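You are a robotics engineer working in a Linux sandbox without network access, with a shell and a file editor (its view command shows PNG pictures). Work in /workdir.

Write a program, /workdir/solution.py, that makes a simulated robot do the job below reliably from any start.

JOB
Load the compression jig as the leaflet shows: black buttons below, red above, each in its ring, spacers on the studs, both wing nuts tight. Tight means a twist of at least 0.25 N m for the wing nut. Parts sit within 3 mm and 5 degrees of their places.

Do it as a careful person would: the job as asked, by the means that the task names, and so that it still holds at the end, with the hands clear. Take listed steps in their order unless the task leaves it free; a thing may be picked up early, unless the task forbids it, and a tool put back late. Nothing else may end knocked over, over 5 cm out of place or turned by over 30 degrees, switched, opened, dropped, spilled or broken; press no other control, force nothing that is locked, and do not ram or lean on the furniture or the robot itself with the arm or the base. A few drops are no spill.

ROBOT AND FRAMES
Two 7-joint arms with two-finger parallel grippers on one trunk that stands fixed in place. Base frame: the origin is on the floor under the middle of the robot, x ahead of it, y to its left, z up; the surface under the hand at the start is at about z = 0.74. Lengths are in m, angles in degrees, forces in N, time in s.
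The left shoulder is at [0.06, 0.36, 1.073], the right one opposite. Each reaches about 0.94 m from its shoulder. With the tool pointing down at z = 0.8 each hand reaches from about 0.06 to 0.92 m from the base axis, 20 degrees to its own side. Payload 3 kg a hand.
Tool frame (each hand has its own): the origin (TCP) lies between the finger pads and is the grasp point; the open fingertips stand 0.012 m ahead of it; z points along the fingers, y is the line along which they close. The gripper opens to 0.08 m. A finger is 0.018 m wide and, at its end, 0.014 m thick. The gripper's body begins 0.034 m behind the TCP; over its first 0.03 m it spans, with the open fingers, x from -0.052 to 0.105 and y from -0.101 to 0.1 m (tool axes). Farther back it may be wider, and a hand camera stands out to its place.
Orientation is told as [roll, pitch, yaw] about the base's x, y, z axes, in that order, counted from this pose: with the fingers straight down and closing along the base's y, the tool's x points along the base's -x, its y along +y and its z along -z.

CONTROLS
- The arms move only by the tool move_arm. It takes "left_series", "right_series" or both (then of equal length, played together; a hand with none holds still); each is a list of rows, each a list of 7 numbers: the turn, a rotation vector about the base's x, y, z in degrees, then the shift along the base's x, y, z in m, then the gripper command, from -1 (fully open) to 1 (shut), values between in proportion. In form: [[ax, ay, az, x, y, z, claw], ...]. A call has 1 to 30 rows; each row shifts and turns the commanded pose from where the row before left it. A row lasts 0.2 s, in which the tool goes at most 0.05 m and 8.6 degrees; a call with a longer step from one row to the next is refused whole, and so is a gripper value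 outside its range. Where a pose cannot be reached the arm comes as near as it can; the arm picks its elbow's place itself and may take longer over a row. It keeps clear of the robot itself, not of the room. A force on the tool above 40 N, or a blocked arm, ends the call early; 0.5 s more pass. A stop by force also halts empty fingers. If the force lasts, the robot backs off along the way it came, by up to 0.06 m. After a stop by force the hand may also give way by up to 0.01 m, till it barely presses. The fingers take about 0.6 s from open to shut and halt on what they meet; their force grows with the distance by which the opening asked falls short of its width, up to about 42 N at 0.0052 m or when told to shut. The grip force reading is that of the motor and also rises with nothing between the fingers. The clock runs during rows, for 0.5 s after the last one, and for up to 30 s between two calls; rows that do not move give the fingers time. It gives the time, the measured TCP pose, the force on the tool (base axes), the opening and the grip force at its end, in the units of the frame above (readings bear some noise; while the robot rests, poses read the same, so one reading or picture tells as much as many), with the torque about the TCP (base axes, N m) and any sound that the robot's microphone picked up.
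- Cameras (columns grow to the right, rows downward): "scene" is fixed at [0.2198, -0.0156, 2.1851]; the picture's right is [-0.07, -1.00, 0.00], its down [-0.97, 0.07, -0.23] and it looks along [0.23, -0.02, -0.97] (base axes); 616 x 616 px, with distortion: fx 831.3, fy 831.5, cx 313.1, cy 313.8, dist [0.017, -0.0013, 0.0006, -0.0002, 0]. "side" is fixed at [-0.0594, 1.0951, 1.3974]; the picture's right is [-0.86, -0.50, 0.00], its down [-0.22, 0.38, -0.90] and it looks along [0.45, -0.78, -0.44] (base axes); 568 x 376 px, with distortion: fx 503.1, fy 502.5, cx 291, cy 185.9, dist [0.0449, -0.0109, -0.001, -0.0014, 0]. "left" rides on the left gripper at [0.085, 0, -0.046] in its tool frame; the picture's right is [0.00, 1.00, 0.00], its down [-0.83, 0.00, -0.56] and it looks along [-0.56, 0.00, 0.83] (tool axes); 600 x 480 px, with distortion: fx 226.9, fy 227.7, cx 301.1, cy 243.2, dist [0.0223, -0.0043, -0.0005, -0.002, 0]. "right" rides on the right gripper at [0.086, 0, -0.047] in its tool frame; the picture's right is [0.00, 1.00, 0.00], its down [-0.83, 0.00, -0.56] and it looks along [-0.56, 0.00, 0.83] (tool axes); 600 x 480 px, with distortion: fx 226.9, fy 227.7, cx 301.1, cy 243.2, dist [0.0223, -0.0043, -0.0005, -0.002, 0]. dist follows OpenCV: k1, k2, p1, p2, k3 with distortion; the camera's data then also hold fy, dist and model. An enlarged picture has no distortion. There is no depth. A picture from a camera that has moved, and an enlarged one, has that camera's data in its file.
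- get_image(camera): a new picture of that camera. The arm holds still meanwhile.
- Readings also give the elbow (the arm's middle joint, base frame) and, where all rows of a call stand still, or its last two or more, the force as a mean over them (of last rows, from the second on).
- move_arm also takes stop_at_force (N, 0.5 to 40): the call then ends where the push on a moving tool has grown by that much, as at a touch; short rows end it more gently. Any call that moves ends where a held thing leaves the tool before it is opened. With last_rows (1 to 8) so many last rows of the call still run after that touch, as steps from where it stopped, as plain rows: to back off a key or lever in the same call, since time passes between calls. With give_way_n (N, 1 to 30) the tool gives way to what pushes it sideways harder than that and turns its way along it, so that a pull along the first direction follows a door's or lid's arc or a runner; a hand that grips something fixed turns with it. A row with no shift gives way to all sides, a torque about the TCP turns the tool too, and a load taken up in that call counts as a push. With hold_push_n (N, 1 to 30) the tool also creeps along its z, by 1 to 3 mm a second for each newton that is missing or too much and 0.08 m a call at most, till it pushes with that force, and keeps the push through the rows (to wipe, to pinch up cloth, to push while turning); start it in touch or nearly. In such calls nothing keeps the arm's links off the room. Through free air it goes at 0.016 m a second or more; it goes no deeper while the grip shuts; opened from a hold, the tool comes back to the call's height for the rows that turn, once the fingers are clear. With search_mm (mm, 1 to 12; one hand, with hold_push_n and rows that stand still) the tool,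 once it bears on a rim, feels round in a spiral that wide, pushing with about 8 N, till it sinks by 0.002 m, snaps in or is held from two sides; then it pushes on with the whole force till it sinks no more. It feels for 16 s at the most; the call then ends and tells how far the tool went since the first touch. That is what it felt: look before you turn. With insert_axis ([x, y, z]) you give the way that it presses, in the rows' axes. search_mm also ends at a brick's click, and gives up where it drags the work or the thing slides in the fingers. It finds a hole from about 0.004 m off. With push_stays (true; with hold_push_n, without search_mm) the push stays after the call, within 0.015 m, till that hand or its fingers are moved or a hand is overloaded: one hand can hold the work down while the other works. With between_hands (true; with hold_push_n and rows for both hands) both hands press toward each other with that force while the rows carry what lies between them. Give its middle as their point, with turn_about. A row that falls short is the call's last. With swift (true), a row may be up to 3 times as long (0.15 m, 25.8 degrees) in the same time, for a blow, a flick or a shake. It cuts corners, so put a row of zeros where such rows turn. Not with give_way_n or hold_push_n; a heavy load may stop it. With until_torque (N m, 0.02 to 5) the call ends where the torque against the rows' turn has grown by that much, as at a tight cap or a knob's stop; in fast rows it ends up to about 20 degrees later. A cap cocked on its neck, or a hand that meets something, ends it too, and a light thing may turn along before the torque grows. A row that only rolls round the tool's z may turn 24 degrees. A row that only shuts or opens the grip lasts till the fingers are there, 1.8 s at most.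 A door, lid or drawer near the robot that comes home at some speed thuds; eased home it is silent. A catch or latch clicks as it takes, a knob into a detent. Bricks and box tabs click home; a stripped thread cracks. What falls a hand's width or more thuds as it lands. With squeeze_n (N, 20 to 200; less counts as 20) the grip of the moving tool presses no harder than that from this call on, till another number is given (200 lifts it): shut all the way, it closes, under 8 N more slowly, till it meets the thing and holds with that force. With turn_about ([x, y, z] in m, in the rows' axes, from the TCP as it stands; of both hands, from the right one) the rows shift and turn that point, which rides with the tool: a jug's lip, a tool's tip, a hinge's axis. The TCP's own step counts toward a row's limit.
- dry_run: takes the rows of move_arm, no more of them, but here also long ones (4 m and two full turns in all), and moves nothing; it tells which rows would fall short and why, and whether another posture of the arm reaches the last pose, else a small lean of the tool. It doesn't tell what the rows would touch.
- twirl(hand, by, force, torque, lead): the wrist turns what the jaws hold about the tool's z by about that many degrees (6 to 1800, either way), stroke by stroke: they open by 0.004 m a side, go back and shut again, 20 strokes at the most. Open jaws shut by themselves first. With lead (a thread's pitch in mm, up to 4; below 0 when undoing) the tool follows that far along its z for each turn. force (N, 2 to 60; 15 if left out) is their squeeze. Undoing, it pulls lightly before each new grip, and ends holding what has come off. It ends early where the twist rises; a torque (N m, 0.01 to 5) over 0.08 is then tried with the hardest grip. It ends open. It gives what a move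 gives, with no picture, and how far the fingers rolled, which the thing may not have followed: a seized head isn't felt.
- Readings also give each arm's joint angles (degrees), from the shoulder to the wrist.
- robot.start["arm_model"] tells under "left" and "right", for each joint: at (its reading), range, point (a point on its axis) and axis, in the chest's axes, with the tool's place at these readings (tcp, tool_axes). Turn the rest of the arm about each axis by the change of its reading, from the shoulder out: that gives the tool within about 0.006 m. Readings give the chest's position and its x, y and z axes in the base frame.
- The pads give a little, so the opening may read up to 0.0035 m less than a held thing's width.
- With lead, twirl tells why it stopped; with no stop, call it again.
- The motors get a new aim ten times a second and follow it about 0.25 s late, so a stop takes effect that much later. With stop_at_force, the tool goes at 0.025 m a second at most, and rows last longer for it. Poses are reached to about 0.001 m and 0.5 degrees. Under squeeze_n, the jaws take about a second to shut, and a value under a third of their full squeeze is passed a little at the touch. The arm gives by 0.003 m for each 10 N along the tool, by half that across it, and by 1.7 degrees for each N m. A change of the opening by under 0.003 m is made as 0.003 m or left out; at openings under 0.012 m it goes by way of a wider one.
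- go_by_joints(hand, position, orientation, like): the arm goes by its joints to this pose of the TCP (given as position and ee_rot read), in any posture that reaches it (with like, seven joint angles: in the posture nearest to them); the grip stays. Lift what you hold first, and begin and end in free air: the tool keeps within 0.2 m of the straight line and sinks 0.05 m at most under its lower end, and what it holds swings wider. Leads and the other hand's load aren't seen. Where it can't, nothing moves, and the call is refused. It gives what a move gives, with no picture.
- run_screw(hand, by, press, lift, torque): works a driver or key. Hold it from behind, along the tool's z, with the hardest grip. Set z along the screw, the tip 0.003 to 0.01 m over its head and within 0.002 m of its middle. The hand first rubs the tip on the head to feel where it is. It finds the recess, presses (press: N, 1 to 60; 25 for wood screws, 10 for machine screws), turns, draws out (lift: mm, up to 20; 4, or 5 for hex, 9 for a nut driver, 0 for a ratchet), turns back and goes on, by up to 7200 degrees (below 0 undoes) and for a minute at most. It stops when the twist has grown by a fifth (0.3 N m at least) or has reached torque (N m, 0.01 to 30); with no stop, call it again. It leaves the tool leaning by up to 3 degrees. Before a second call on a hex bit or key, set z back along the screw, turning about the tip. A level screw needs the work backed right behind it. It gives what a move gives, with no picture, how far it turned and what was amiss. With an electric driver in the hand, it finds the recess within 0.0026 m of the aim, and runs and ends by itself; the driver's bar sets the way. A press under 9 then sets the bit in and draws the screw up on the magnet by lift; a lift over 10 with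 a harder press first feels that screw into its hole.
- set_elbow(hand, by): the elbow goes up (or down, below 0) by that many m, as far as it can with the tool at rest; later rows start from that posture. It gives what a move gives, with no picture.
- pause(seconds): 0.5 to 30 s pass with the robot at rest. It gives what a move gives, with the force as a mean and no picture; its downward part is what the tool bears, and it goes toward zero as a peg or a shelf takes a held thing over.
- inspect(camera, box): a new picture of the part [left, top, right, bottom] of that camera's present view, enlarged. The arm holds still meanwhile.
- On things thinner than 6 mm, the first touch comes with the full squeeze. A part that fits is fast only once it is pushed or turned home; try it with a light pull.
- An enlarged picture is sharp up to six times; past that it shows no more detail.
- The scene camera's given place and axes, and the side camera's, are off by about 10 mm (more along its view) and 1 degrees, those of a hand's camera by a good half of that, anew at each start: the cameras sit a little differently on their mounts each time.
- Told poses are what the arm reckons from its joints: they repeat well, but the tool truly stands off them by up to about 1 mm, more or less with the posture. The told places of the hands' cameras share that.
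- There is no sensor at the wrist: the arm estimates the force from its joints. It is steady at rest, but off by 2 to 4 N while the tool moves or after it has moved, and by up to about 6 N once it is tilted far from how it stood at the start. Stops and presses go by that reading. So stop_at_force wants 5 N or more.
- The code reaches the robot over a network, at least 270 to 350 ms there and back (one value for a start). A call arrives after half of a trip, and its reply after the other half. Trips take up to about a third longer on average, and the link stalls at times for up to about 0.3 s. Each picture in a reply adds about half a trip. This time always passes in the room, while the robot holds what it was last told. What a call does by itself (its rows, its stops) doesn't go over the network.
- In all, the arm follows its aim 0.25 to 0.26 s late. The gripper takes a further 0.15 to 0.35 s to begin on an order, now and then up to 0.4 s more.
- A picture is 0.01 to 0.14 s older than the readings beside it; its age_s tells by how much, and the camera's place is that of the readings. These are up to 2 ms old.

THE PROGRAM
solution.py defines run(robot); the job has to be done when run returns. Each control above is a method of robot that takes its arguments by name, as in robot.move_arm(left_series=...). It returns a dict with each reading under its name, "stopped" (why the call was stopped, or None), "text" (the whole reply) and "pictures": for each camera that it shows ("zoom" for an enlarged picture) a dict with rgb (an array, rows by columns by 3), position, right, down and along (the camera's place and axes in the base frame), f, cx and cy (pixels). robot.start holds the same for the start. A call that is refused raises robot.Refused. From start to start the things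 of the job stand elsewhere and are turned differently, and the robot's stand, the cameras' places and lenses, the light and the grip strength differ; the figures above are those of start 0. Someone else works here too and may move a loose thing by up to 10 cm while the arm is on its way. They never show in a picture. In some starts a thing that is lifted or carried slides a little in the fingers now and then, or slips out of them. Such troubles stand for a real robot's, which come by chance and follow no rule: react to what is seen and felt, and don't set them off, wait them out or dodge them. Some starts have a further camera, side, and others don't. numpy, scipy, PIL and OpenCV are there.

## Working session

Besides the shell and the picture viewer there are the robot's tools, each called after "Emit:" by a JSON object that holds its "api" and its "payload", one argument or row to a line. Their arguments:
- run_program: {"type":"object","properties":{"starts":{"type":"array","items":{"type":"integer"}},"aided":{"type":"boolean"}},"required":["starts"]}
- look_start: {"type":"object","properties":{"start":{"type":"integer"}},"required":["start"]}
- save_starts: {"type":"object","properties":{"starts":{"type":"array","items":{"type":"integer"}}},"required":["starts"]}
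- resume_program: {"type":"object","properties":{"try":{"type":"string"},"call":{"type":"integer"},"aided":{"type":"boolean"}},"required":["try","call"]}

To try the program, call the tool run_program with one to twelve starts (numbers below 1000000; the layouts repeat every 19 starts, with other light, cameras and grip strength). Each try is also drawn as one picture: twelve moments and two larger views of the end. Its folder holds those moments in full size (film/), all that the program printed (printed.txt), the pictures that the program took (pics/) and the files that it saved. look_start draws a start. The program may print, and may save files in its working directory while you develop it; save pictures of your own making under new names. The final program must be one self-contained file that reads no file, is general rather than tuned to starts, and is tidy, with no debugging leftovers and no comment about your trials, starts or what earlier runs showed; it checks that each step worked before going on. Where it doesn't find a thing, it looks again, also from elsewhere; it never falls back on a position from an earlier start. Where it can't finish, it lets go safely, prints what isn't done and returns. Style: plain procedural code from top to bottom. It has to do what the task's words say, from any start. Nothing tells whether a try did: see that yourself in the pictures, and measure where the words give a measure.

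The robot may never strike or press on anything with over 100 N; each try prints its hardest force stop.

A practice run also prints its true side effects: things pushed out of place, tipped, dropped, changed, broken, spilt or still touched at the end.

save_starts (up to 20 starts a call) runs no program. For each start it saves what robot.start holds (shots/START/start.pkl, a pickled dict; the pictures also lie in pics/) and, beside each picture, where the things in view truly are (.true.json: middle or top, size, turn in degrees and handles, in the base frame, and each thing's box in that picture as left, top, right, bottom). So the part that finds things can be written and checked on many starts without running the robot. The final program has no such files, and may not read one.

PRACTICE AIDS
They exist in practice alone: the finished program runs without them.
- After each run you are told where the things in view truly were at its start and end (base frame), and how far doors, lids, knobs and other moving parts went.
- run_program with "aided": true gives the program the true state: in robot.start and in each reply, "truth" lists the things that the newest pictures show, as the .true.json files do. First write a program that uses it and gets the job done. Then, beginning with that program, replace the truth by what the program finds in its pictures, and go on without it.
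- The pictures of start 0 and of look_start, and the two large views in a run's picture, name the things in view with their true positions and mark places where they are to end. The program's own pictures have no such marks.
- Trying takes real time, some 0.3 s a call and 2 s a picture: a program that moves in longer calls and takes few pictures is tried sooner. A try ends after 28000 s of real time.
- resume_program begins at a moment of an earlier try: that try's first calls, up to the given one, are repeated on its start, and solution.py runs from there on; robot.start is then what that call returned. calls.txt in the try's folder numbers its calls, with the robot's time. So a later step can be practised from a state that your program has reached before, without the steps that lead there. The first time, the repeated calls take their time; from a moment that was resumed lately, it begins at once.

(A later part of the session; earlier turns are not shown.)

Emit:
{"api": "resume_program", "payload": {
  "try": "011_start0",
  "call": 418,
  "aided": true
}}

```text
start 0: the program ran to its end; ended at 1242 s after 155 calls; force stops 0; side effects: none; picture: runs/012_start0/film.png
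truly, at the start (base frame, m): compression jig middle [0.568, 0.0, 0.776], turned -90.0 degrees; spacer ring middle [0.652, 0.491, 0.745], turned -90.0 degrees; spacer ring middle [0.471, 0.454, 0.745], turned 112.0 degrees; rubber button middle [0.476, -0.139, 0.746], turned 69.0 degrees; rubber button middle [0.443, 0.035, 0.746], turned 162.0 degrees; rubber button middle [0.564, -0.408, 0.746], turned -111.0 degrees; middle plate middle [0.554, 0.252, 0.758], turned -108.0 degrees; spacer ring middle [0.436, 0.317, 0.745], turned -177.0 degrees; spacer ring middle [0.698, 0.102, 0.745], turned -150.0 degrees; rubber button middle [0.705, 0.053, 0.746], turned 174.0 degrees; rubber button middle [0.624, -0.404, 0.746], turned 157.0 degrees; rubber button middle [0.653, -0.019, 0.746], turned 79.0 degrees; top plate middle [0.63, 0.228, 0.758], turned -108.0 degrees; wing nut middle [0.481, -0.205, 0.75], turned -50.0 degrees; wing nut middle [0.655, -0.102, 0.75], turned 50.0 degrees; plate rest middle [0.592, 0.24, 0.747], turned -108.0 degrees
truly, at the end (base frame, m): compression jig middle [0.466, 0.004, 0.776], turned -50.0 degrees; spacer ring middle [0.423, 0.056, 0.782], turned 61.0 degrees; middle plate middle [0.467, 0.005, 0.774], turned -50.0 degrees; spacer ring middle [0.423, 0.056, 0.763], turned -134.0 degrees; top plate middle [0.465, 0.004, 0.794], turned -50.0 degrees; wing nut middle [0.509, -0.047, 0.809], turned -161.0 degrees; wing nut middle [0.424, 0.056, 0.809], turned -107.0 degrees; plate rest middle [0.592, 0.24, 0.747], turned -108.0 degrees
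809), (-66.0, 0.809)] [(0.794, 0)]
      jig [0.472, 0.006, 0.776] -54.0 rel [(-118.0, 0.809), (-66.0, 0.809)] [(0.794, 0)]
      jig [0.472, 0.006, 0.776] -54.0 rel [(-118.0, 0.809), (-66.0, 0.809)] [(0.794, 0)]
7 A -1 tq 0.5 from 8.0 turned 34 of 75.0 Mz -0.16 [-1.3, -1.4, 0.3] 0.0166 stopped in row 6 (ri None
      jig [0.472, 0.006, 0.776] -54.0 rel [(-117.0, 0.809), (-66.0, 0.809)] [(0.794, 0)]
      jig [0.472, 0.006, 0.776] -54.0 rel [(-117.0, 0.809), (-66.0, 0.809)] [(0.794, 0)]
      jig [0.472, 0.006, 0.776] -54.0 rel [(-117.0, 0.809), (-66.0, 0.809)] [(0.794, 0)]
      jig [0.472, 0.006, 0.776] -54.0 rel [(-117.0, 0.809), (-66.0, 0.809)] [(0.794, 0)]
8 A -1 tq 0.7 from 9.0 turned 36 of 75.0 Mz -0.19 [-4.2, -2.6, 12.8] 0.0168 stopped in row 6 (ri None
      jig [0.472, 0.005, 0.776] -54.0 rel [(-115.0, 0.809), (-66.0, 0.809)] [(0.794, 0)]
      jig [0.472, 0.005, 0.776] -54.0 rel [(-115.0, 0.809), (-66.0, 0.809)] [(0.794, 0)]
      jig [0.472, 0.005, 0.776] -54.0 rel [(-115.0, 0.809), (-66.0, 0.809)] [(0.794, 0)]
      jig [0.472, 0.005, 0.776] -54.0 rel [(-115.0, 0.809), (-66.0, 0.809)] [(0.794, 0)]
9 B -1 tq 0.3 from 60.0 turned 26 of 75.0 Mz 0.02 [-2.7, -1.5, 3.9] 0.0161 stopped in row 5 (ri None
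      jig [0.47, 0.004, 0.776] -53.0 rel [(-114.0, 0.809), (-64.0, 0.809)] [(0.794, 0)]
      jig [0.47, 0.005, 0.776] -53.0 rel [(-113.0, 0.809), (-64.0, 0.809)] [(0.794, 0)]
      jig [0.47, 0.005, 0.776] -53.0 rel [(-113.0, 0.809), (-64.0, 0.809)] [(0.794, 0)]
      jig [0.47, 0.005, 0.776] -53.0 rel [(-113.0, 0.809), (-64.0, 0.809)] [(0.794, 0)]
10 B -1 tq 0.5 from 63.0 turned 29 of 75.0 Mz -0.21 [-4.8, -1.4, -0.7] 0.0161 stopped in row 6 (ri None
      jig [0.469, 0.004, 0.776] -52.0 rel [(-113.0, 0.809), (-63.0, 0.809)] [(0.794, 0)]
      jig [0.468, 0.004, 0.776] -52.0 rel [(-112.0, 0.809), (-62.0, 0.809)] [(0.794, 0)]
      jig [0.468, 0.004, 0.776] -52.0 rel [(-112.0, 0.809), (-62.0, 0.809)] [(0.794, 0)]
      jig [0.468, 0.004, 0.776] -52.0 rel [(-112.0, 0.809), (-62.0, 0.809)] [(0.794, 0)]
11 B -1 tq 0.7 from 66.0 turned 40 of 75.0 Mz -0.02 [-4.4, -5.7, 1.4] 0.0166 stopped in row 6 (ri None
      jig [0.467, 0.004, 0.776] -50.0 rel [(-111.0, 0.809), (-58.0, 0.809)] [(0.794, 0)]
      jig [0.466, 0.004, 0.776] -50.0 rel [(-111.0, 0.809), (-57.0, 0.809)] [(0.794, 0)]
      jig [0.466, 0.004, 0.776] -50.0 rel [(-111.0, 0.809), (-57.0, 0.809)] [(0.794, 0)]
      jig [0.466, 0.004, 0.776] -50.0 rel [(-111.0, 0.809), (-57.0, 0.809)] [(0.794, 0)]
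```

```bash
cd /workdir; cat runs/012_start0/printed.txt
```

```text
 846.8 [0.5307, -0.0625, 0.8691] [-0.1, -0.2, 103.1] F [-0.8, 0.6, -0.3] M [-0.06, -0.22, 0.12] w 0.0515 0.0 None
      jig [0.552, 0.0, 0.776] -110.0 rel [(-115.0, 0.809), (-65.0, 0.809)] [(0.794, 0)]
waited 3
      jig [0.552, 0.0, 0.776] -110.0 rel [(-115.0, 0.809), (-65.0, 0.809)] [(0.794, 0)]
waited 10
      jig [0.552, 0.0, 0.776] -110.0 rel [(-115.0, 0.809), (-65.0, 0.809)] [(0.794, 0)]
waited 30
      jig [0.552, 0.0, 0.776] -110.0 rel [(-115.0, 0.809), (-65.0, 0.809)] [(0.794, 0)]
waited 30
      jig [0.552, 0.0, 0.776] -110.0 rel [(-115.0, 0.809), (-65.0, 0.809)] [(0.794, 0)]
      jig [0.552, 0.0, 0.776] -110.0 rel [(-115.0, 0.809), (-65.0, 0.809)] [(0.794, 0)]
0 A 1 tq 0.9 from 135.0 turned 45 of 180.0 Mz 0.31 [2.7, 2.4, 1.3] 0.0165 stopped in row 8 (ri None
      jig [0.558, -0.002, 0.776] -118.0 rel [(-121.0, 0.809), (-65.0, 0.809)] [(0.794, 0)]
      jig [0.557, -0.002, 0.776] -119.0 rel [(-120.0, 0.809), (-64.0, 0.809)] [(0.794, 0)]
      jig [0.557, -0.002, 0.776] -119.0 rel [(-120.0, 0.809), (-64.0, 0.809)] [(0.794, 0)]
      jig [0.557, -0.002, 0.776] -119.0 rel [(-120.0, 0.809), (-64.0, 0.809)] [(0.794, 0)]
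1 A 1 tq 1.2 from 121.0 turned 59 of 180.0 Mz 0.17 [3.4, 2.1, -11.4] 0.0165 stopped in row 10 (r None
      jig [0.579, -0.021, 0.776] -146.0 rel [(-121.0, 0.809), (-64.0, 0.809)] [(0.794, 0)]
      jig [0.578, -0.021, 0.776] -146.0 rel [(-121.0, 0.809), (-64.0, 0.809)] [(0.794, 0)]
      jig [0.578, -0.021, 0.776] -146.0 rel [(-121.0, 0.809), (-64.0, 0.809)] [(0.794, 0)]
      jig [0.578, -0.021, 0.776] -146.0 rel [(-121.0, 0.809), (-64.0, 0.809)] [(0.794, 0)]
2 A 1 tq 1.2 from 93.0 turned 40 of 157.5 Mz 0.21 [4.7, 4.0, -5.0] 0.0166 stopped in row 7 (ri None
      jig [0.581, -0.026, 0.776] -153.0 rel [(-121.0, 0.809), (-63.0, 0.809)] [(0.794, 0)]
      jig [0.581, -0.026, 0.776] -153.0 rel [(-121.0, 0.809), (-63.0, 0.809)] [(0.794, 0)]
      jig [0.581, -0.026, 0.776] -153.0 rel [(-121.0, 0.809), (-63.0, 0.809)] [(0.794, 0)]
      jig [0.581, -0.026, 0.776] -153.0 rel [(-121.0, 0.809), (-63.0, 0.809)] [(0.794, 0)]
3 B 1 tq 1.2 from 144.0 turned 45 of 180.0 Mz 0.2 [-8.4, -1.5, 9.2] 0.0163 stopped in row 8 (ri None
      jig [0.577, -0.022, 0.776] -160.0 rel [(-120.0, 0.809), (-70.0, 0.809)] [(0.794, 0)]
      jig [0.577, -0.023, 0.776] -160.0 rel [(-120.0, 0.809), (-70.0, 0.809)] [(0.794, 0)]
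      jig [0.577, -0.023, 0.776] -160.0 rel [(-120.0, 0.809), (-70.0, 0.809)] [(0.794, 0)]
      jig [0.577, -0.023, 0.776] -160.0 rel [(-120.0, 0.809), (-70.0, 0.809)] [(0.794, 0)]
4 A 1 tq 1.5 from 80.0 turned 148 of 150.0 Mz 1.16 [2.3, -2.9, 0.1] 0.0175 None None
      jig [0.516, -0.114, 0.776] 90.0 rel [(-69.0, 0.809), (-121.0, 0.809)] [(0.794, 0)]
      jig [0.516, -0.114, 0.776] 90.0 rel [(-69.0, 0.809), (-121.0, 0.809)] [(0.794, 0)]
      jig [0.516, -0.114, 0.776] 90.0 rel [(-69.0, 0.809), (-121.0, 0.809)] [(0.794, 0)]
      jig [0.516, -0.114, 0.776] 90.0 rel [(-69.0, 0.809), (-121.0, 0.809)] [(0.794, 0)]
5 B 1 tq 1.5 from 149.0 turned 179 of 180.0 Mz 0.7 [-6.7, 3.1, -4.0] 0.0174 None None
      jig [0.472, 0.007, 0.776] -53.0 rel [(-120.0, 0.809), (-67.0, 0.809)] [(0.794, 0)]
      jig [0.473, 0.007, 0.776] -53.0 rel [(-121.0, 0.809), (-68.0, 0.809)] [(0.794, 0)]
      jig [0.473, 0.007, 0.776] -53.0 rel [(-121.0, 0.809), (-68.0, 0.809)] [(0.794, 0)]
      jig [0.473, 0.007, 0.776] -53.0 rel [(-121.0, 0.809), (-68.0, 0.809)] [(0.794, 0)]
6 A -1 tq 0.3 from 6.0 turned 27 of 75.0 Mz -0.05 [-2.9, -0.8, 6.5] 0.016 stopped in row 6 (ri None
      jig [0.472, 0.006, 0.776] -54.0 rel [(-118.0, 0.809), (-67.0, 0.809)] [(0.794, 0)]
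      jig [0.472, 0.006, 0.776] -54.0 rel [(-118.0, 0.809), (-66.0, 0.809)] [(0.794, 0)]
      jig [0.472, 0.006, 0.776] -54.0 rel [(-118.0, 0.809), (-66.0, 0.809)] [(0.794, 0)]
      jig [0.472, 0.006, 0.776] -54.0 rel [(-118.0, 0.809), (-66.0, 0.809)] [(0.794, 0)]
7 A -1 tq 0.5 from 8.0 turned 34 of 75.0 Mz -0.16 [-1.3, -1.4, 0.3] 0.0166 stopped in row 6 (ri None
      jig [0.472, 0.006, 0.776] -54.0 rel [(-117.0, 0.809), (-66.0, 0.809)] [(0.794, 0)]
      jig [0.472, 0.006, 0.776] -54.0 rel [(-117.0, 0.809), (-66.0, 0.809)] [(0.794, 0)]
      jig [0.472, 0.006, 0.776] -54.0 rel [(-117.0, 0.809), (-66.0, 0.809)] [(0.794, 0)]
      jig [0.472, 0.006, 0.776] -54.0 rel [(-117.0, 0.809), (-66.0, 0.809)] [(0.794, 0)]
8 A -1 tq 0.7 from 9.0 turned 36 of 75.0 Mz -0.19 [-4.2, -2.6, 12.8] 0.0168 stopped in row 6 (ri None
      jig [0.472, 0.005, 0.776] -54.0 rel [(-115.0, 0.809), (-66.0, 0.809)] [(0.794, 0)]
      jig [0.472, 0.005, 0.776] -54.0 rel [(-115.0, 0.809), (-66.0, 0.809)] [(0.794, 0)]
      jig [0.472, 0.005, 0.776] -54.0 rel [(-115.0, 0.809), (-66.0, 0.809)] [(0.794, 0)]
      jig [0.472, 0.005, 0.776] -54.0 rel [(-115.0, 0.809), (-66.0, 0.809)] [(0.794, 0)]
9 B -1 tq 0.3 from 60.0 turned 26 of 75.0 Mz 0.02 [-2.7, -1.5, 3.9] 0.0161 stopped in row 5 (ri None
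      jig [0.47, 0.004, 0.776] -53.0 rel [(-114.0, 0.809), (-64.0, 0.809)] [(0.794, 0)]
      jig [0.47, 0.005, 0.776] -53.0 rel [(-113.0, 0.809), (-64.0, 0.809)] [(0.794, 0)]
      jig [0.47, 0.005, 0.776] -53.0 rel [(-113.0, 0.809), (-64.0, 0.809)] [(0.794, 0)]
      jig [0.47, 0.005, 0.776] -53.0 rel [(-113.0, 0.809), (-64.0, 0.809)] [(0.794, 0)]
10 B -1 tq 0.5 from 63.0 turned 29 of 75.0 Mz -0.21 [-4.8, -1.4, -0.7] 0.0161 stopped in row 6 (ri None
      jig [0.469, 0.004, 0.776] -52.0 rel [(-113.0, 0.809), (-63.0, 0.809)] [(0.794, 0)]
      jig [0.468, 0.004, 0.776] -52.0 rel [(-112.0, 0.809), (-62.0, 0.809)] [(0.794, 0)]
      jig [0.468, 0.004, 0.776] -52.0 rel [(-112.0, 0.809), (-62.0, 0.809)] [(0.794, 0)]
      jig [0.468, 0.004, 0.776] -52.0 rel [(-112.0, 0.809), (-62.0, 0.809)] [(0.794, 0)]
11 B -1 tq 0.7 from 66.0 turned 40 of 75.0 Mz -0.02 [-4.4, -5.7, 1.4] 0.0166 stopped in row 6 (ri None
      jig [0.467, 0.004, 0.776] -50.0 rel [(-111.0, 0.809), (-58.0, 0.809)] [(0.794, 0)]
      jig [0.466, 0.004, 0.776] -50.0 rel [(-111.0, 0.809), (-57.0, 0.809)] [(0.794, 0)]
      jig [0.466, 0.004, 0.776] -50.0 rel [(-111.0, 0.809), (-57.0, 0.809)] [(0.794, 0)]
      jig [0.466, 0.004, 0.776] -50.0 rel [(-111.0, 0.809), (-57.0, 0.809)] [(0.794, 0)]
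```

```bash
cd /workdir
python3 - <<'E'
import pickle,json,numpy as np,cv2
ims=[]
for s in range(19):
    st=pickle.load(open(f'shots/{s}/start.pkl','rb'))
    c=st['pictures']['scene']
    res=0.003
    X,Y=np.meshgrid(np.arange(1.25,0.15,-res),np.arange(0.7,-0.7,-res),indexing='ij')
    P=np.stack([X,Y,np.full_like(X,0.745)],-1)-c['position']
    u=c['cx']+c['f']*(P@c['right'])/(P@c['along']); v=c['cy']+c['f']*(P@c['down'])/(P@c['along'])
    im=cv2.remap(c['rgb'][:,:,::-1],u.astype('f4'),v.astype('f4'),cv2.INTER_LINEAR)
    cv2.putText(im,str(s),(5,25),0,0.8,(0,255,255),2)
    for x in (0.3,0.8,0.9,1.0): cv2.line(im,(0,int((1.25-x)/res)),(25,int((1.25-x)/res)),(0,255,0),1)
    ims.append(im)
ims.append(ims[0]*0)
cv2.imwrite('dev/v.png',np.vstack([np.hstack(ims[i:i+4]) for i in range(0,20,4)]))
E
```

```text
(no output)
```

View /workdir/dev/v.png

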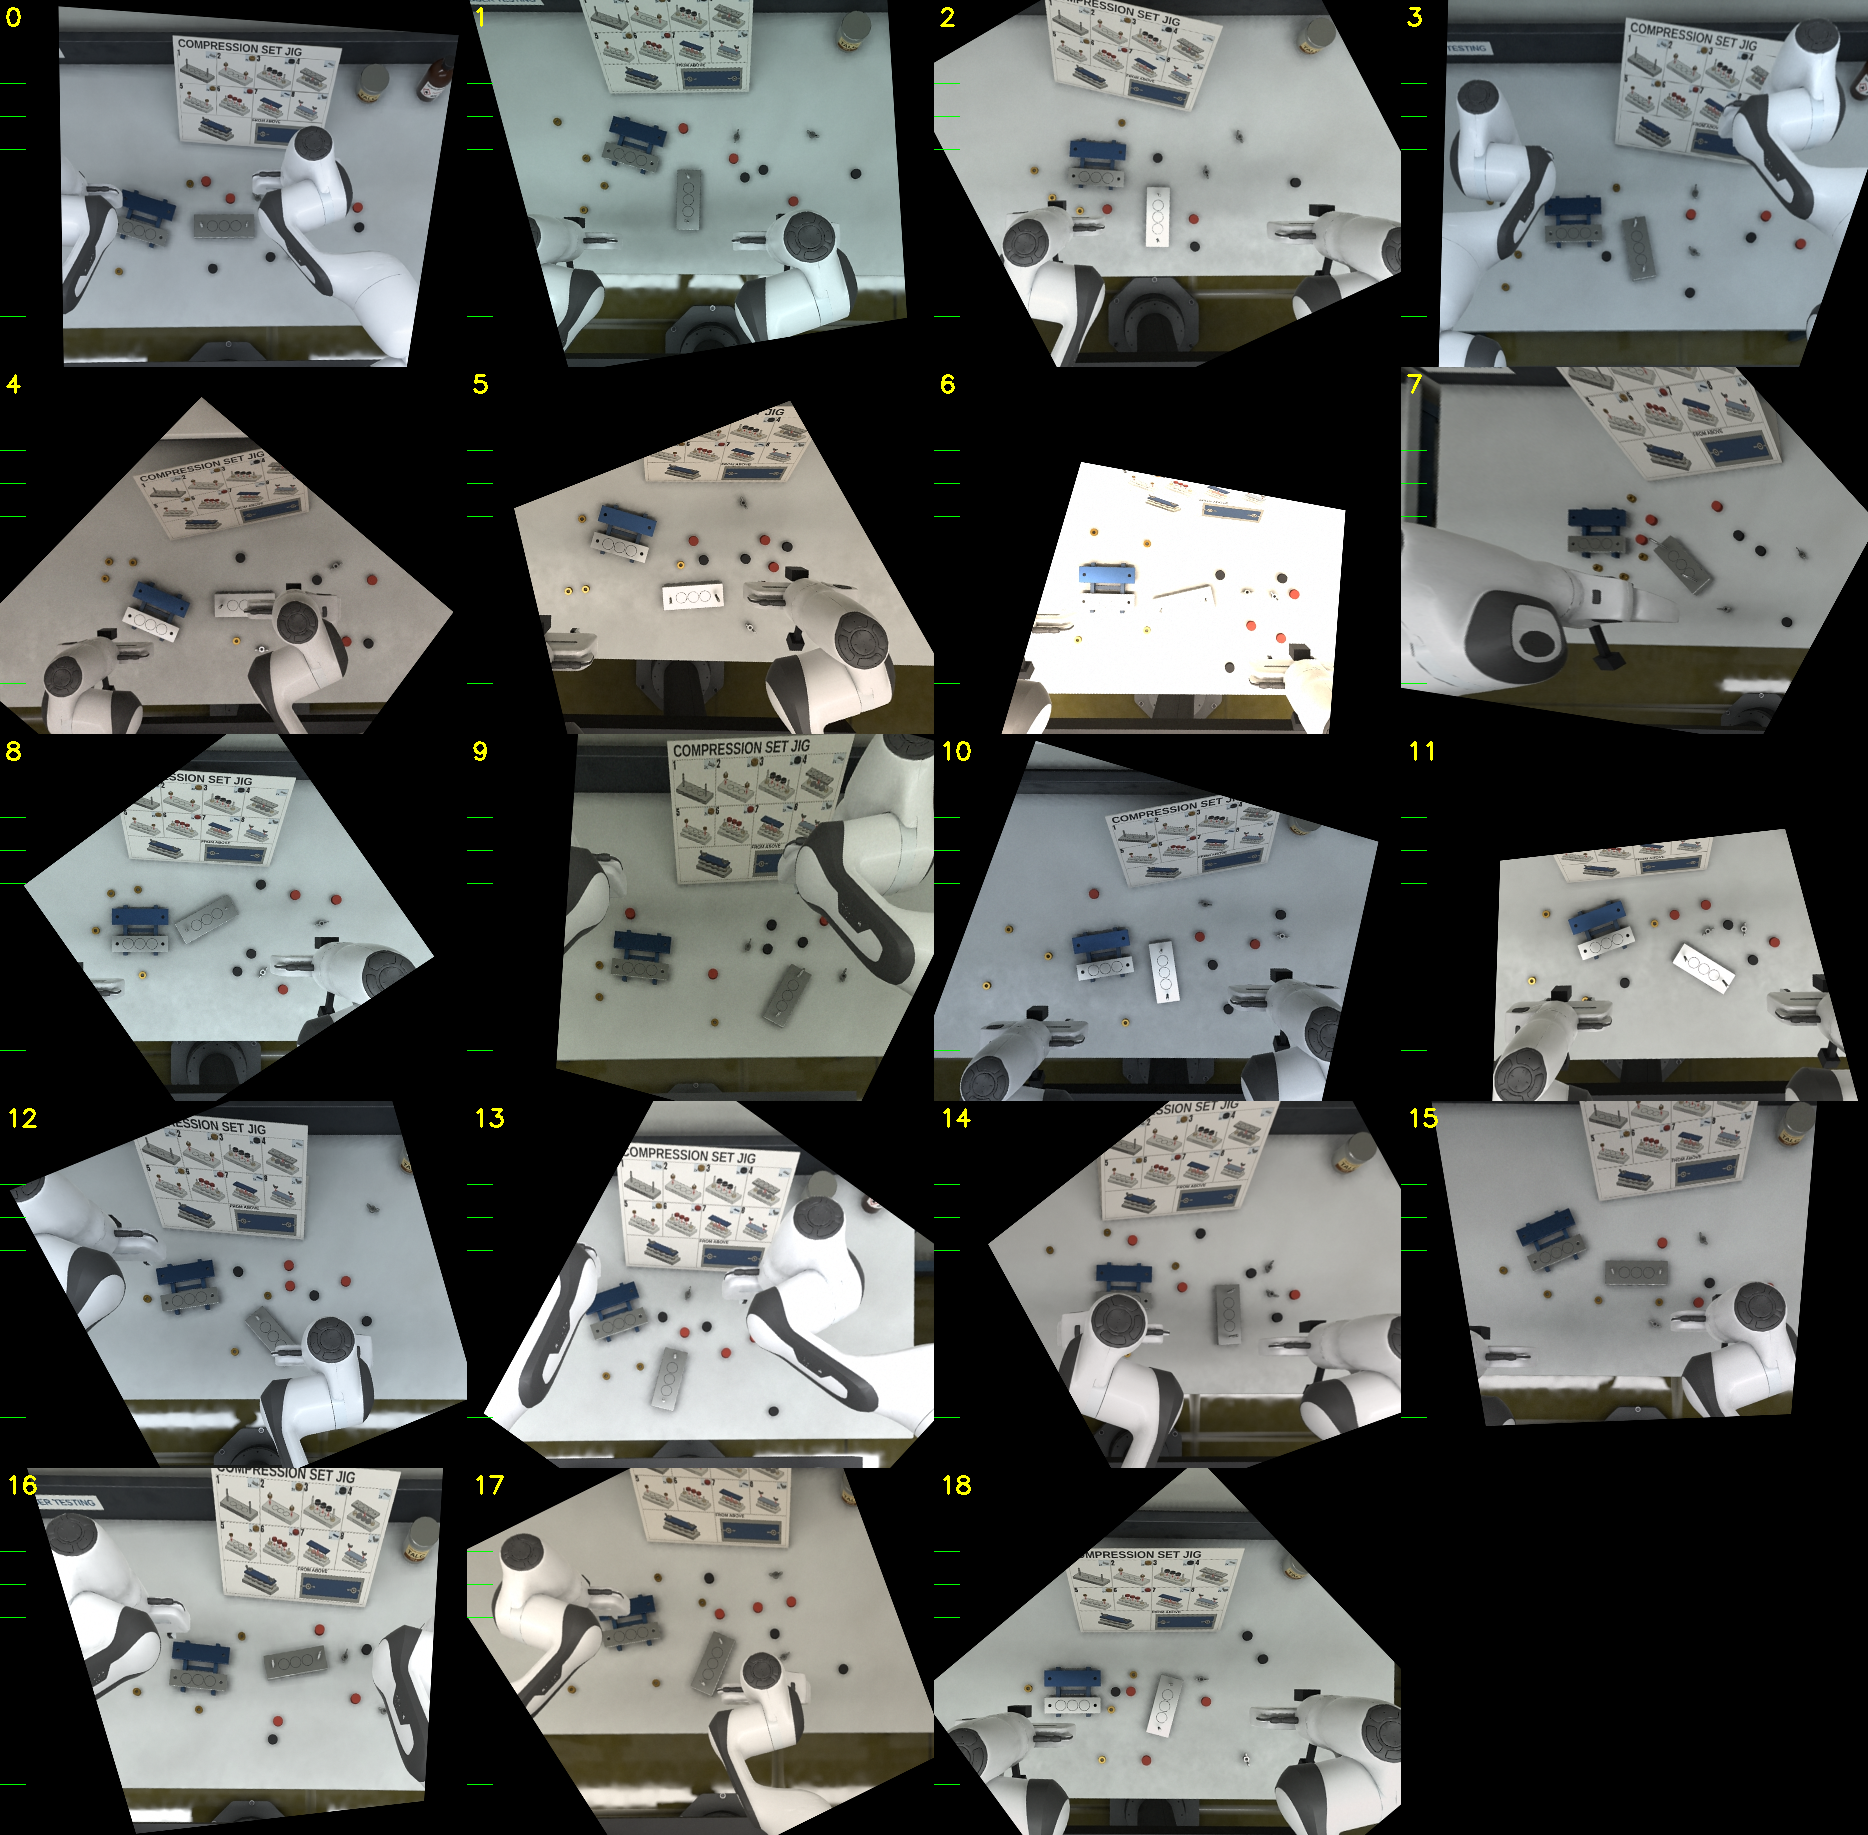

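```bash
cd /workdir; python3 - <<'E'
import pickle,numpy as np
np.set_printoptions(precision=4,suppress=True)
st=pickle.load(open('shots/0/start.pkl','rb'))
print(st.keys())
m=st['arm_model']['right']
print(m.keys() if isinstance(m,dict) else type(m))
print(m)
print(st['pictures']['right'].keys())
print({k:v for k,v in st['pictures']['right'].items() if k!='rgb'})
E
cat dev/cal1.py | head -80; sed -n 1,40p dev/e2.py
```

```text
dict_keys(['stopped', 'text', 'clock', 'left_position', 'left_ee_rot', 'left_ft_force', 'left_moment', 'left_width', 'left_finger_force', 'left_joint angles', 'left_elbow', 'right_position', 'right_ee_rot', 'right_ft_force', 'right_moment', 'right_width', 'right_finger_force', 'right_joint angles', 'right_elbow', 'chest position', 'chest axes', 'pictures', 'arm_model'])
dict_keys(['at', 'range', 'point', 'axis', 'slides', 'tcp', 'tool_axes'])
{'at': [15.31, 2.51, 4.75, 119.96, -0.29, 57.33, 20.07], 'range': [[-164.0, 164.0], [-99.0, 99.0], [-164.0, 164.0], [6.0, 174.0], [-164.0, 164.0], [-33.0, 179.0], [-209.0, 119.0]], 'point': [[0.06, -0.36, 0.0], [0.06, -0.36, 0.0], [0.0734, -0.3563, 0.3157], [0.1508, -0.3281, 0.3121], [0.4966, -0.2014, 0.1756], [0.4966, -0.2014, 0.1756], [0.5795, -0.1709, 0.0689]], 'axis': [[0.0, 0.0, 1.0], [-0.264, 0.9645, 0.0], [0.0423, 0.0116, 0.999], [-0.3428, 0.9394, 0.0036], [0.792, 0.2911, -0.5367], [-0.3454, 0.9385, -0.0007], [0.0036, 0.0006, -1.0]], 'slides': [False, False, False, False, False, False, False], 'tcp': [0.5799, -0.1709, -0.0311], 'tool_axes': [[-1.0, -0.0023, -0.0036], [-0.0023, 1.0, 0.0006], [0.0036, 0.0006, -1.0]]}
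dict_keys(['position', 'right', 'down', 'along', 'f', 'cx', 'cy', 'fy', 'dist', 'model', 'age_s', 'rgb'])
{'position': array([ 0.4938, -0.1714,  1.0894]), 'right': array([-0.0035,  1.    ,  0.0006]), 'down': array([0.8242, 0.0025, 0.5663]), 'along': array([ 0.5663,  0.0024, -0.8242]), 'f': 226.9, 'cx': 301.1, 'cy': 243.2, 'fy': 227.7, 'dist': array([ 0.0223, -0.0043, -0.0005, -0.002 ,  0.    ]), 'model': 'radial', 'age_s': 0.033}
from vis import *
log=pickle.load(open('../runs/003_start0/log.pkl','rb'))
views=[]
for i in range(13):
    pic=log[i]; c=camof(pic); g=gaussian_filter(pic['rgb'].astype(float).mean(2),0.7)
    im,gr=ortho(pic,c,[0.568,0],0.09,0.0004,0.752)
    G=im.astype(np.float32).mean(2); L=np.log(G+5); bh=cv2.morphologyEx(L,cv2.MORPH_BLACKHAT,np.ones((9,9)))
    best=None
    for r in (0.0150,0.0155,0.016,0.0165):
      for sp in (0.033,0.034,0.035,0.036):
        T=np.zeros((281,101),np.float32)
        for k in(-1,0,1): cv2.circle(T,(50*16,int((140+k*sp/0.0004)*16)),int(r/0.0004*16),1,3,shift=4)
        m=cv2.matchTemplate(np.minimum(bh,0.5),T,cv2.TM_CCORR); _,mx,_,loc=cv2.minMaxLoc(m)
        if best is None or mx>best[0]: best=(mx,r,sp,gr[loc[0]+50]+0.568,gr[loc[1]+140])
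    print(i,np.array(best))
    if i>10: continue
    obs=[]
    for k in (-1,0,1):
        ctr=np.array([best[3],best[4]+k*best[2]]); r=best[1]
        for it in range(3):
            th=np.linspace(0,2*np.pi,90,endpoint=False); n=np.stack([np.cos(th),np.sin(th)],1)
            s=np.arange(-0.002,0.002,0.00005) if it==0 else np.arange(-0.0012,0.0012,0.00005)
            P=ctr+n[:,None]*(r+s)[None,:,None]; P=np.concatenate([P,np.full(P.shape[:2]+(1,),0.752)],-1)
            uv=proj(c,P); v=map_coordinates(g,[uv[...,1],uv[...,0]],order=1,cval=np.nan)
            ok=np.isfinite(v).all(1); v=np.nan_to_num(v)
            bg=np.minimum(v[:,:4].mean(1),v[:,-4:].mean(1)); w=np.maximum(bg[:,None]*0.85-v,0); ok&=w.max(1)>0.15*bg
            off=(w*s).sum(1)/(w.sum(1)+1e-9); Q=ctr+n*(r+off)[:,None]
            f=least_squares(lambda x:np.linalg.norm(Q[ok]-x[:2],axis=1)-x[2],[*ctr,r],loss='cauchy',f_scale=1e-4,x_scale=1e-3); ctr=f.x[:2]; r=f.x[2]
        good=np.abs(f.fun)<3e-4
        obs.append((k,proj(c,np.c_[Q[ok][good],np.full(good.sum(),0.752)])))
    views.append((pic,obs))
pickle.dump(views,open('views1.pkl','wb'))
def res(x,mode,per=None):
    d=np.zeros(9); d[:6]=x[:6]
    if mode>0: d[6]=x[12]
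    if mode>1: d[7:]=x[13:15]*1000
    out=[]
    for j,(pic,obs) in enumerate(views):
        c=camof(pic,d)
        if per is not None: c['p']=c['p']+per[3*j:3*j+3]
        for k,uv in obs:
            Q=back(c,uv,x[8]); ctr=x[6:8]+k*x[11]*np.array([np.cos(x[9]),np.sin(x[9])])
            out.append(np.linalg.norm(Q[:,:2]-ctr,axis=1)-x[10])
    return out
for mode in range(3):
    x0=np.r_[np.zeros(6),0.568,0,0.752,np.pi/2,0.016,0.035,0,0,0]
    f=least_squares(lambda x:np.concatenate(res(x,mode)),x0,x_scale=1e-3)
    print(mode,f.x[:3]*1e3,np.degrees(f.x[3:6]),f.x[6:]*1e3,'rms',np.std(f.fun)*1e3)
    g=least_squares(lambda x:np.r_[np.concatenate(res(x[:15],mode,x[15:])),x[15:]*0.5],np.r_[f.x,np.zeros(3*len(views))],x_scale=1e-3)
    print('  per',g.x[:3]*1e3,np.degrees(g.x[3:6]),g.x[6:15]*1e3,'rms',np.std(g.fun)*1e3); print(g.x[15:].reshape(-1,3).T*1e3)
def run(robot):
    b=Bot(robot); T=0.74
    def cl(w): return 1-w/0.04
    def truth(cam='scene'):
        r=b.call('get_image',camera=cam)
        for t in r['truth']:
            c=t['centre']
            if abs(c[0]-0.568)<0.04 and abs(c[1])<0.1: print('   ',t['name'],c,t['yaw'],t['tilt'],t['foot_top_z'])
    def fine(h,p,R,tag):
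        for i in range(2):
            b.go(h,p,R,still=2); print('  fine',tag,(b.pose(h)[0]-p)*1e3,b.last[h+'_ee_rot'])
    def pick(h,xy,z,yaw,w,tag):
        R=toolR(yaw)
        b.go(h,[*xy,0.87],R,cl(w+0.016)); b.go(h,[*xy,z+0.03],R); 
        b.zoom(h,[*xy,z-0.005],70,tag+' pre')
        b.go(h,[*xy,z],R,v=0.015,still=1); b.show(h,'down')
        b.grip(h,1); b.show(h,'grip'); b.go(h,[*xy,0.86],R,v=0.03,still=2); b.show(h,'lifted')
        p,_=b.pose(h); b.zoom(h,p-[0,0,0.008],50 if w<0.045 else 200,tag+' held')
    def place(h,xy,z0,z1,yaw,w,tag):
        R=toolR(yaw)
        b.go(h,[*xy,0.86],R); fine(h,np.array([*xy,z0]),R,tag); b.show(h,'hover')
        b.zoom(h,[*xy,z0-0.015],50 if w<0.045 else 200,tag+' hover')
        b.go(h,[*xy,z1],R,v=0.004,still=2,stop_at_force=8); b.show(h,'in')
        b.grip(h,cl(w+0.012)); b.show(h,'open'); b.go(h,[*xy,0.87],R); truth()
    print(robot.start['truth'][:2])
    b.go('right',[0.4,-0.5,1.0])
    SA,SB=[0.5685,0.0665],[0.5685,-0.0665]
    pick('left',[0.436,0.317],T+0.014,0,0.022,'sp'); place('left',SA,T+0.073+0.024,T+0.041,0,0.022,'sp')
    pick('left',[0.471,0.454],T+0.014,0,0.022,'sp'); place('left',[0.5685,-0.068],T+0.073+0.024,T+0.041,0,0.022,'sp')
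    b.go('left',[0.45,0.45,1.0])
    for xy,y in (([0.476,-0.139],0),([0.443,0.035],0.035),([0.564,-0.408],-0.035)):
        pick('right',xy,T+0.015,90,0.029,'bt'); place('right',[0.5685,y],T+0.055,T+0.0325,90,0.029,'bt')
    b.go('right',[0.4,-0.5,1.0])
    pick('left',[0.554,0.252],T+0.014+0.008,-108,0.048,'mp'); place('left',[0.5685,0],T+0.073+0.014,T+0.0305+0.008+0.002,-90,0.048,'mp')
    pick('left',[0.652,0.491],T+0.014,0,0.022,'sp'); place('left',[0.5685,0.0685],T+0.073+0.024,T+0.0385+0.0145,0,0.022,'sp')
    pick('left',[0.698,0.102],T+0.014,-45,0.022,'sp'); place('left',SB,T+0.073+0.024,T+0.0385+0.0145,0,0.022,'sp')
    b.go('left',[0.45,0.45,1.0])
    for xy,y in (([0.653,-0.019],0),([0.705,0.053],0.035),([0.624,-0.404],-0.035)):
        pick('right',xy,T+0.015,0 if y<0.01 else 45,0.029,'bt'); place('right',[0.5685,y],T+0.075,T+0.053,90,0.029,'bt')
    b.go('right',[0.4,-0.5,1.0])
```

```bash
cd /workdir; mkdir -p src; cat > src/a_head.py <<'E'
"""Loads the compression jig in the leaflet's order: spacers, black buttons, middle plate,
spacers, red buttons, top plate, wing nuts.

Lengths are in m and angles in degrees. Things are found with the hand cameras: first as
blobs on the bench, then exactly, by fitting the edges of their shapes to a close picture.
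"""
from itertools import product
from types import SimpleNamespace

import cv2
import numpy as np
from scipy.optimize import least_squares
from scipy.spatial import ConvexHull
from scipy.spatial.transform import Rotation

BENCH = 0.74
UP = np.array([0.0, 0.0, 1.0])
HANDS = ("right", "left")
SIDE = {"right": -1, "left": 1}
FINGERS_DOWN = np.diag([-1.0, 1.0, -1.0])
TRAVEL_Z = BENCH + 0.135
E
cat > src/b_arm.py <<'E'


# ---------------------------------------------------------------- moving the arms

def turn(degrees):
    return Rotation.from_rotvec(np.radians(degrees)).as_matrix()


def wrap(angle, period=360.0):
    return (angle + period / 2) % period - period / 2


def heading(vector):
    return np.degrees(np.arctan2(vector[1], vector[0]))


def tool_axes(yaw, tilt=0.0):
    """A positive tilt raises the camera's side of the hand."""
    return turn([0, 0, yaw]) @ turn([0, tilt, 0]) @ FINGERS_DOWN


def order(s, name, **arguments):
    reply = getattr(s.robot, name)(**arguments)
    if "left_position" in reply:
        s.now = reply
    return reply


def tool_pose(s, hand):
    axes = Rotation.from_euler("xyz", s.now[hand + "_ee_rot"], degrees=True).as_matrix() @ FINGERS_DOWN
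    return np.array(s.now[hand + "_position"]), axes


def stance(s, hand):
    """The tool's present position, yaw and tilt."""
    position, axes = tool_pose(s, hand)
    yaw = wrap(heading(axes[:, 1]) - 90)
    finger = turn([0, 0, -yaw]) @ axes[:, 2]
    return position, yaw, np.degrees(np.arctan2(-finger[0], -finger[2]))


def wrist_turn(s, hand, position, yaw):
    """How far the last joint stands from the middle of its range."""
    return wrap(yaw - heading(position - s.shoulder[hand]) + 45 * SIDE[hand])


def spare_reach(s, hand, position, yaw, tilt=0.0):
    """How far the arm is from being fully stretched or folded; below 0 where it cannot get there."""
    if abs(wrist_turn(s, hand, position, yaw)) > 140:
        return -1.0
    finger = tool_axes(yaw, tilt)[:, 2]
    to_wrist = position - 0.207 * finger - s.shoulder[hand]
    along = to_wrist @ finger
    span = np.hypot(along, np.linalg.norm(to_wrist - along * finger) - 0.088)
    return min(0.714 - span, span - 0.235)


def between(s, hand, a, b, step):
    """The stances from a to b, a row apart, with the wrist turning the way its range allows."""
    swing = wrap(heading(b[0] - s.shoulder[hand]) - heading(a[0] - s.shoulder[hand]))
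    spin = swing + wrist_turn(s, hand, *b[:2]) - wrist_turn(s, hand, *a[:2])
    count = int(max(np.linalg.norm(b[0] - a[0]) / step, np.hypot(spin, b[2] - a[2]) / 8)) + 1
    return [(a[0] + (b[0] - a[0]) * k, a[1] + spin * k, a[2] + (b[2] - a[2]) * k)
            for k in np.arange(1, count + 1) / count]


def play(s, hand, rows, **options):
    """Plays rows of turn and shift at the hand's present opening; tells why it stopped, if it did."""
    claw = 1 - s.opening[hand] / 0.04
    for first in range(0, len(rows), 30):
        series = [[*map(float, row), claw] for row in rows[first:first + 30]]
        reply = order(s, "move_arm", **{hand + "_series": series}, **options)
        if reply["stopped"]:
            return reply["stopped"]
    return None


def move(s, hand, stances, step=0.045, **options):
    """Goes through the stances in straight legs; tells why it stopped, if it did."""
    position, axes = tool_pose(s, hand)
    last, rows = stance(s, hand), []
    for target in stances:
        for place, yaw, tilt in between(s, hand, last, target, step):
            shift = np.round(place - position, 4)
            twist = Rotation.from_matrix(tool_axes(yaw, tilt) @ axes.T).as_rotvec(degrees=True)
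            rows.append([*twist, *shift])
            position, axes = position + shift, tool_axes(yaw, tilt)
        last = target
    return play(s, hand, rows, **options)


def set_jaws(s, hand, opening):
    """Opens or shuts the jaws and tells the opening that they came to."""
    s.opening[hand] = opening
    play(s, hand, [np.zeros(6)] * 2)
    return s.now[hand + "_width"]
E
cat > dev/s1.py <<'E'
import pickle
def run(robot):
    s=SimpleNamespace(robot=robot,now=robot.start,opening={h:0.08 for h in HANDS},shoulder={h:np.array([0.06,0.36*SIDE[h],1.073]) for h in HANDS})
    log=[]
    def pic(h,tag,box=None):
        r=order(s,'get_image',camera=h) if box is None else order(s,'inspect',camera=h,box=box)
        p=r['pictures'][h if box is None else 'zoom']
        log.append(dict(p,rgb=cv2.imencode('.png',p['rgb'])[1],tag=tag,hand=h,truth=r['truth'],read={k:v for k,v in s.now.items() if k not in('pictures','text','truth')}))
        return r['truth']
    def go(h,st):
        r=move(s,h,st); p,y,t=stance(s,h); q=s.now[h+'_joint angles']
        e=np.linalg.norm(p-st[-1][0])
        drift=wrap(SIDE[h]*wrist_turn(s,h,p,y)-45-q[6])
        print(h,np.round(st[-1][0],3),round(st[-1][1]),'err %.1f'%(e*1e3),'yawerr %.1f'%wrap(y-st[-1][1]),'spare %.3f'%spare_reach(s,h,*st[-1]),q,'drift %.0f'%drift,r or '')
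    things={}
    def note(tr):
        for t in tr: things[(t['name'],round(t['centre'][0],2),round(t['centre'][1],2))]=t
    note(robot.start['truth'])
    park=lambda h:go(h,[(np.array([0.36,0.5*SIDE[h],1.03]),0,0)])
    park('left')
    for h in HANDS:
        for x,y in ((0.42,0.33),(0.68,0.36),(0.62,0.05)):
            go(h,[(np.array([x,y*SIDE[h],1.08]),0,25)]); note(pic(h,'survey'))
        T=list(things.values())
        c=[t for t in T if t['name'] in('compression jig','middle plate')]
        t=min(c,key=lambda t:np.linalg.norm(np.array(t['centre'])-s.shoulder[h])); P=np.array(t['centre'])
        az=heading(P-s.shoulder[h])
        for k,off in ((-120,0.03),(-40,-0.03),(40,0.03),(120,-0.03)):
            yaw=az-45*SIDE[h]+k; p=np.array([P[0],P[1],TRAVEL_Z])+off*np.array([-np.sin(np.radians(az)),np.cos(np.radians(az)),0])
            go(h,[(p,yaw,0)]); pic(h,'cal '+t['name'],[120,60,480,348])
        for t in T:
            P=np.array(t['centre'])
            if t['name'] in('plate rest','compression jig','leaflet') or (P[1]<0.1)!=(h=='right'): continue
            az=heading(P-s.shoulder[h]); yaw=az+np.random.uniform(-60,60); p=np.array([P[0],P[1],BENCH+0.095])
            while spare_reach(s,h,p,yaw)<0.005 and np.linalg.norm(p-s.shoulder[h])>0.6: p=p-0.01*np.array([np.cos(np.radians(az)),np.sin(np.radians(az)),0])
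            if P[0]>0.72: yaw=0
            p0=stance(s,h); 
            go(h,[(np.array([*p0[0][:2],TRAVEL_Z]),p0[1],0),(np.array([*p[:2],TRAVEL_Z]),yaw,0),(p,yaw,0)])
            pic(h,'look %s %.3f %.3f'%(t['name'],P[0],P[1]),[150,120,450,360] if 'plate' not in t['name'] else None)
        p0=stance(s,h); go(h,[(np.array([*p0[0][:2],0.95]),p0[1],0)]); park(h)
    pickle.dump(log,open('log.pkl','wb'))
E
cat src/a_head.py src/b_arm.py dev/s1.py > solution.py
```

```text
(no output)
```

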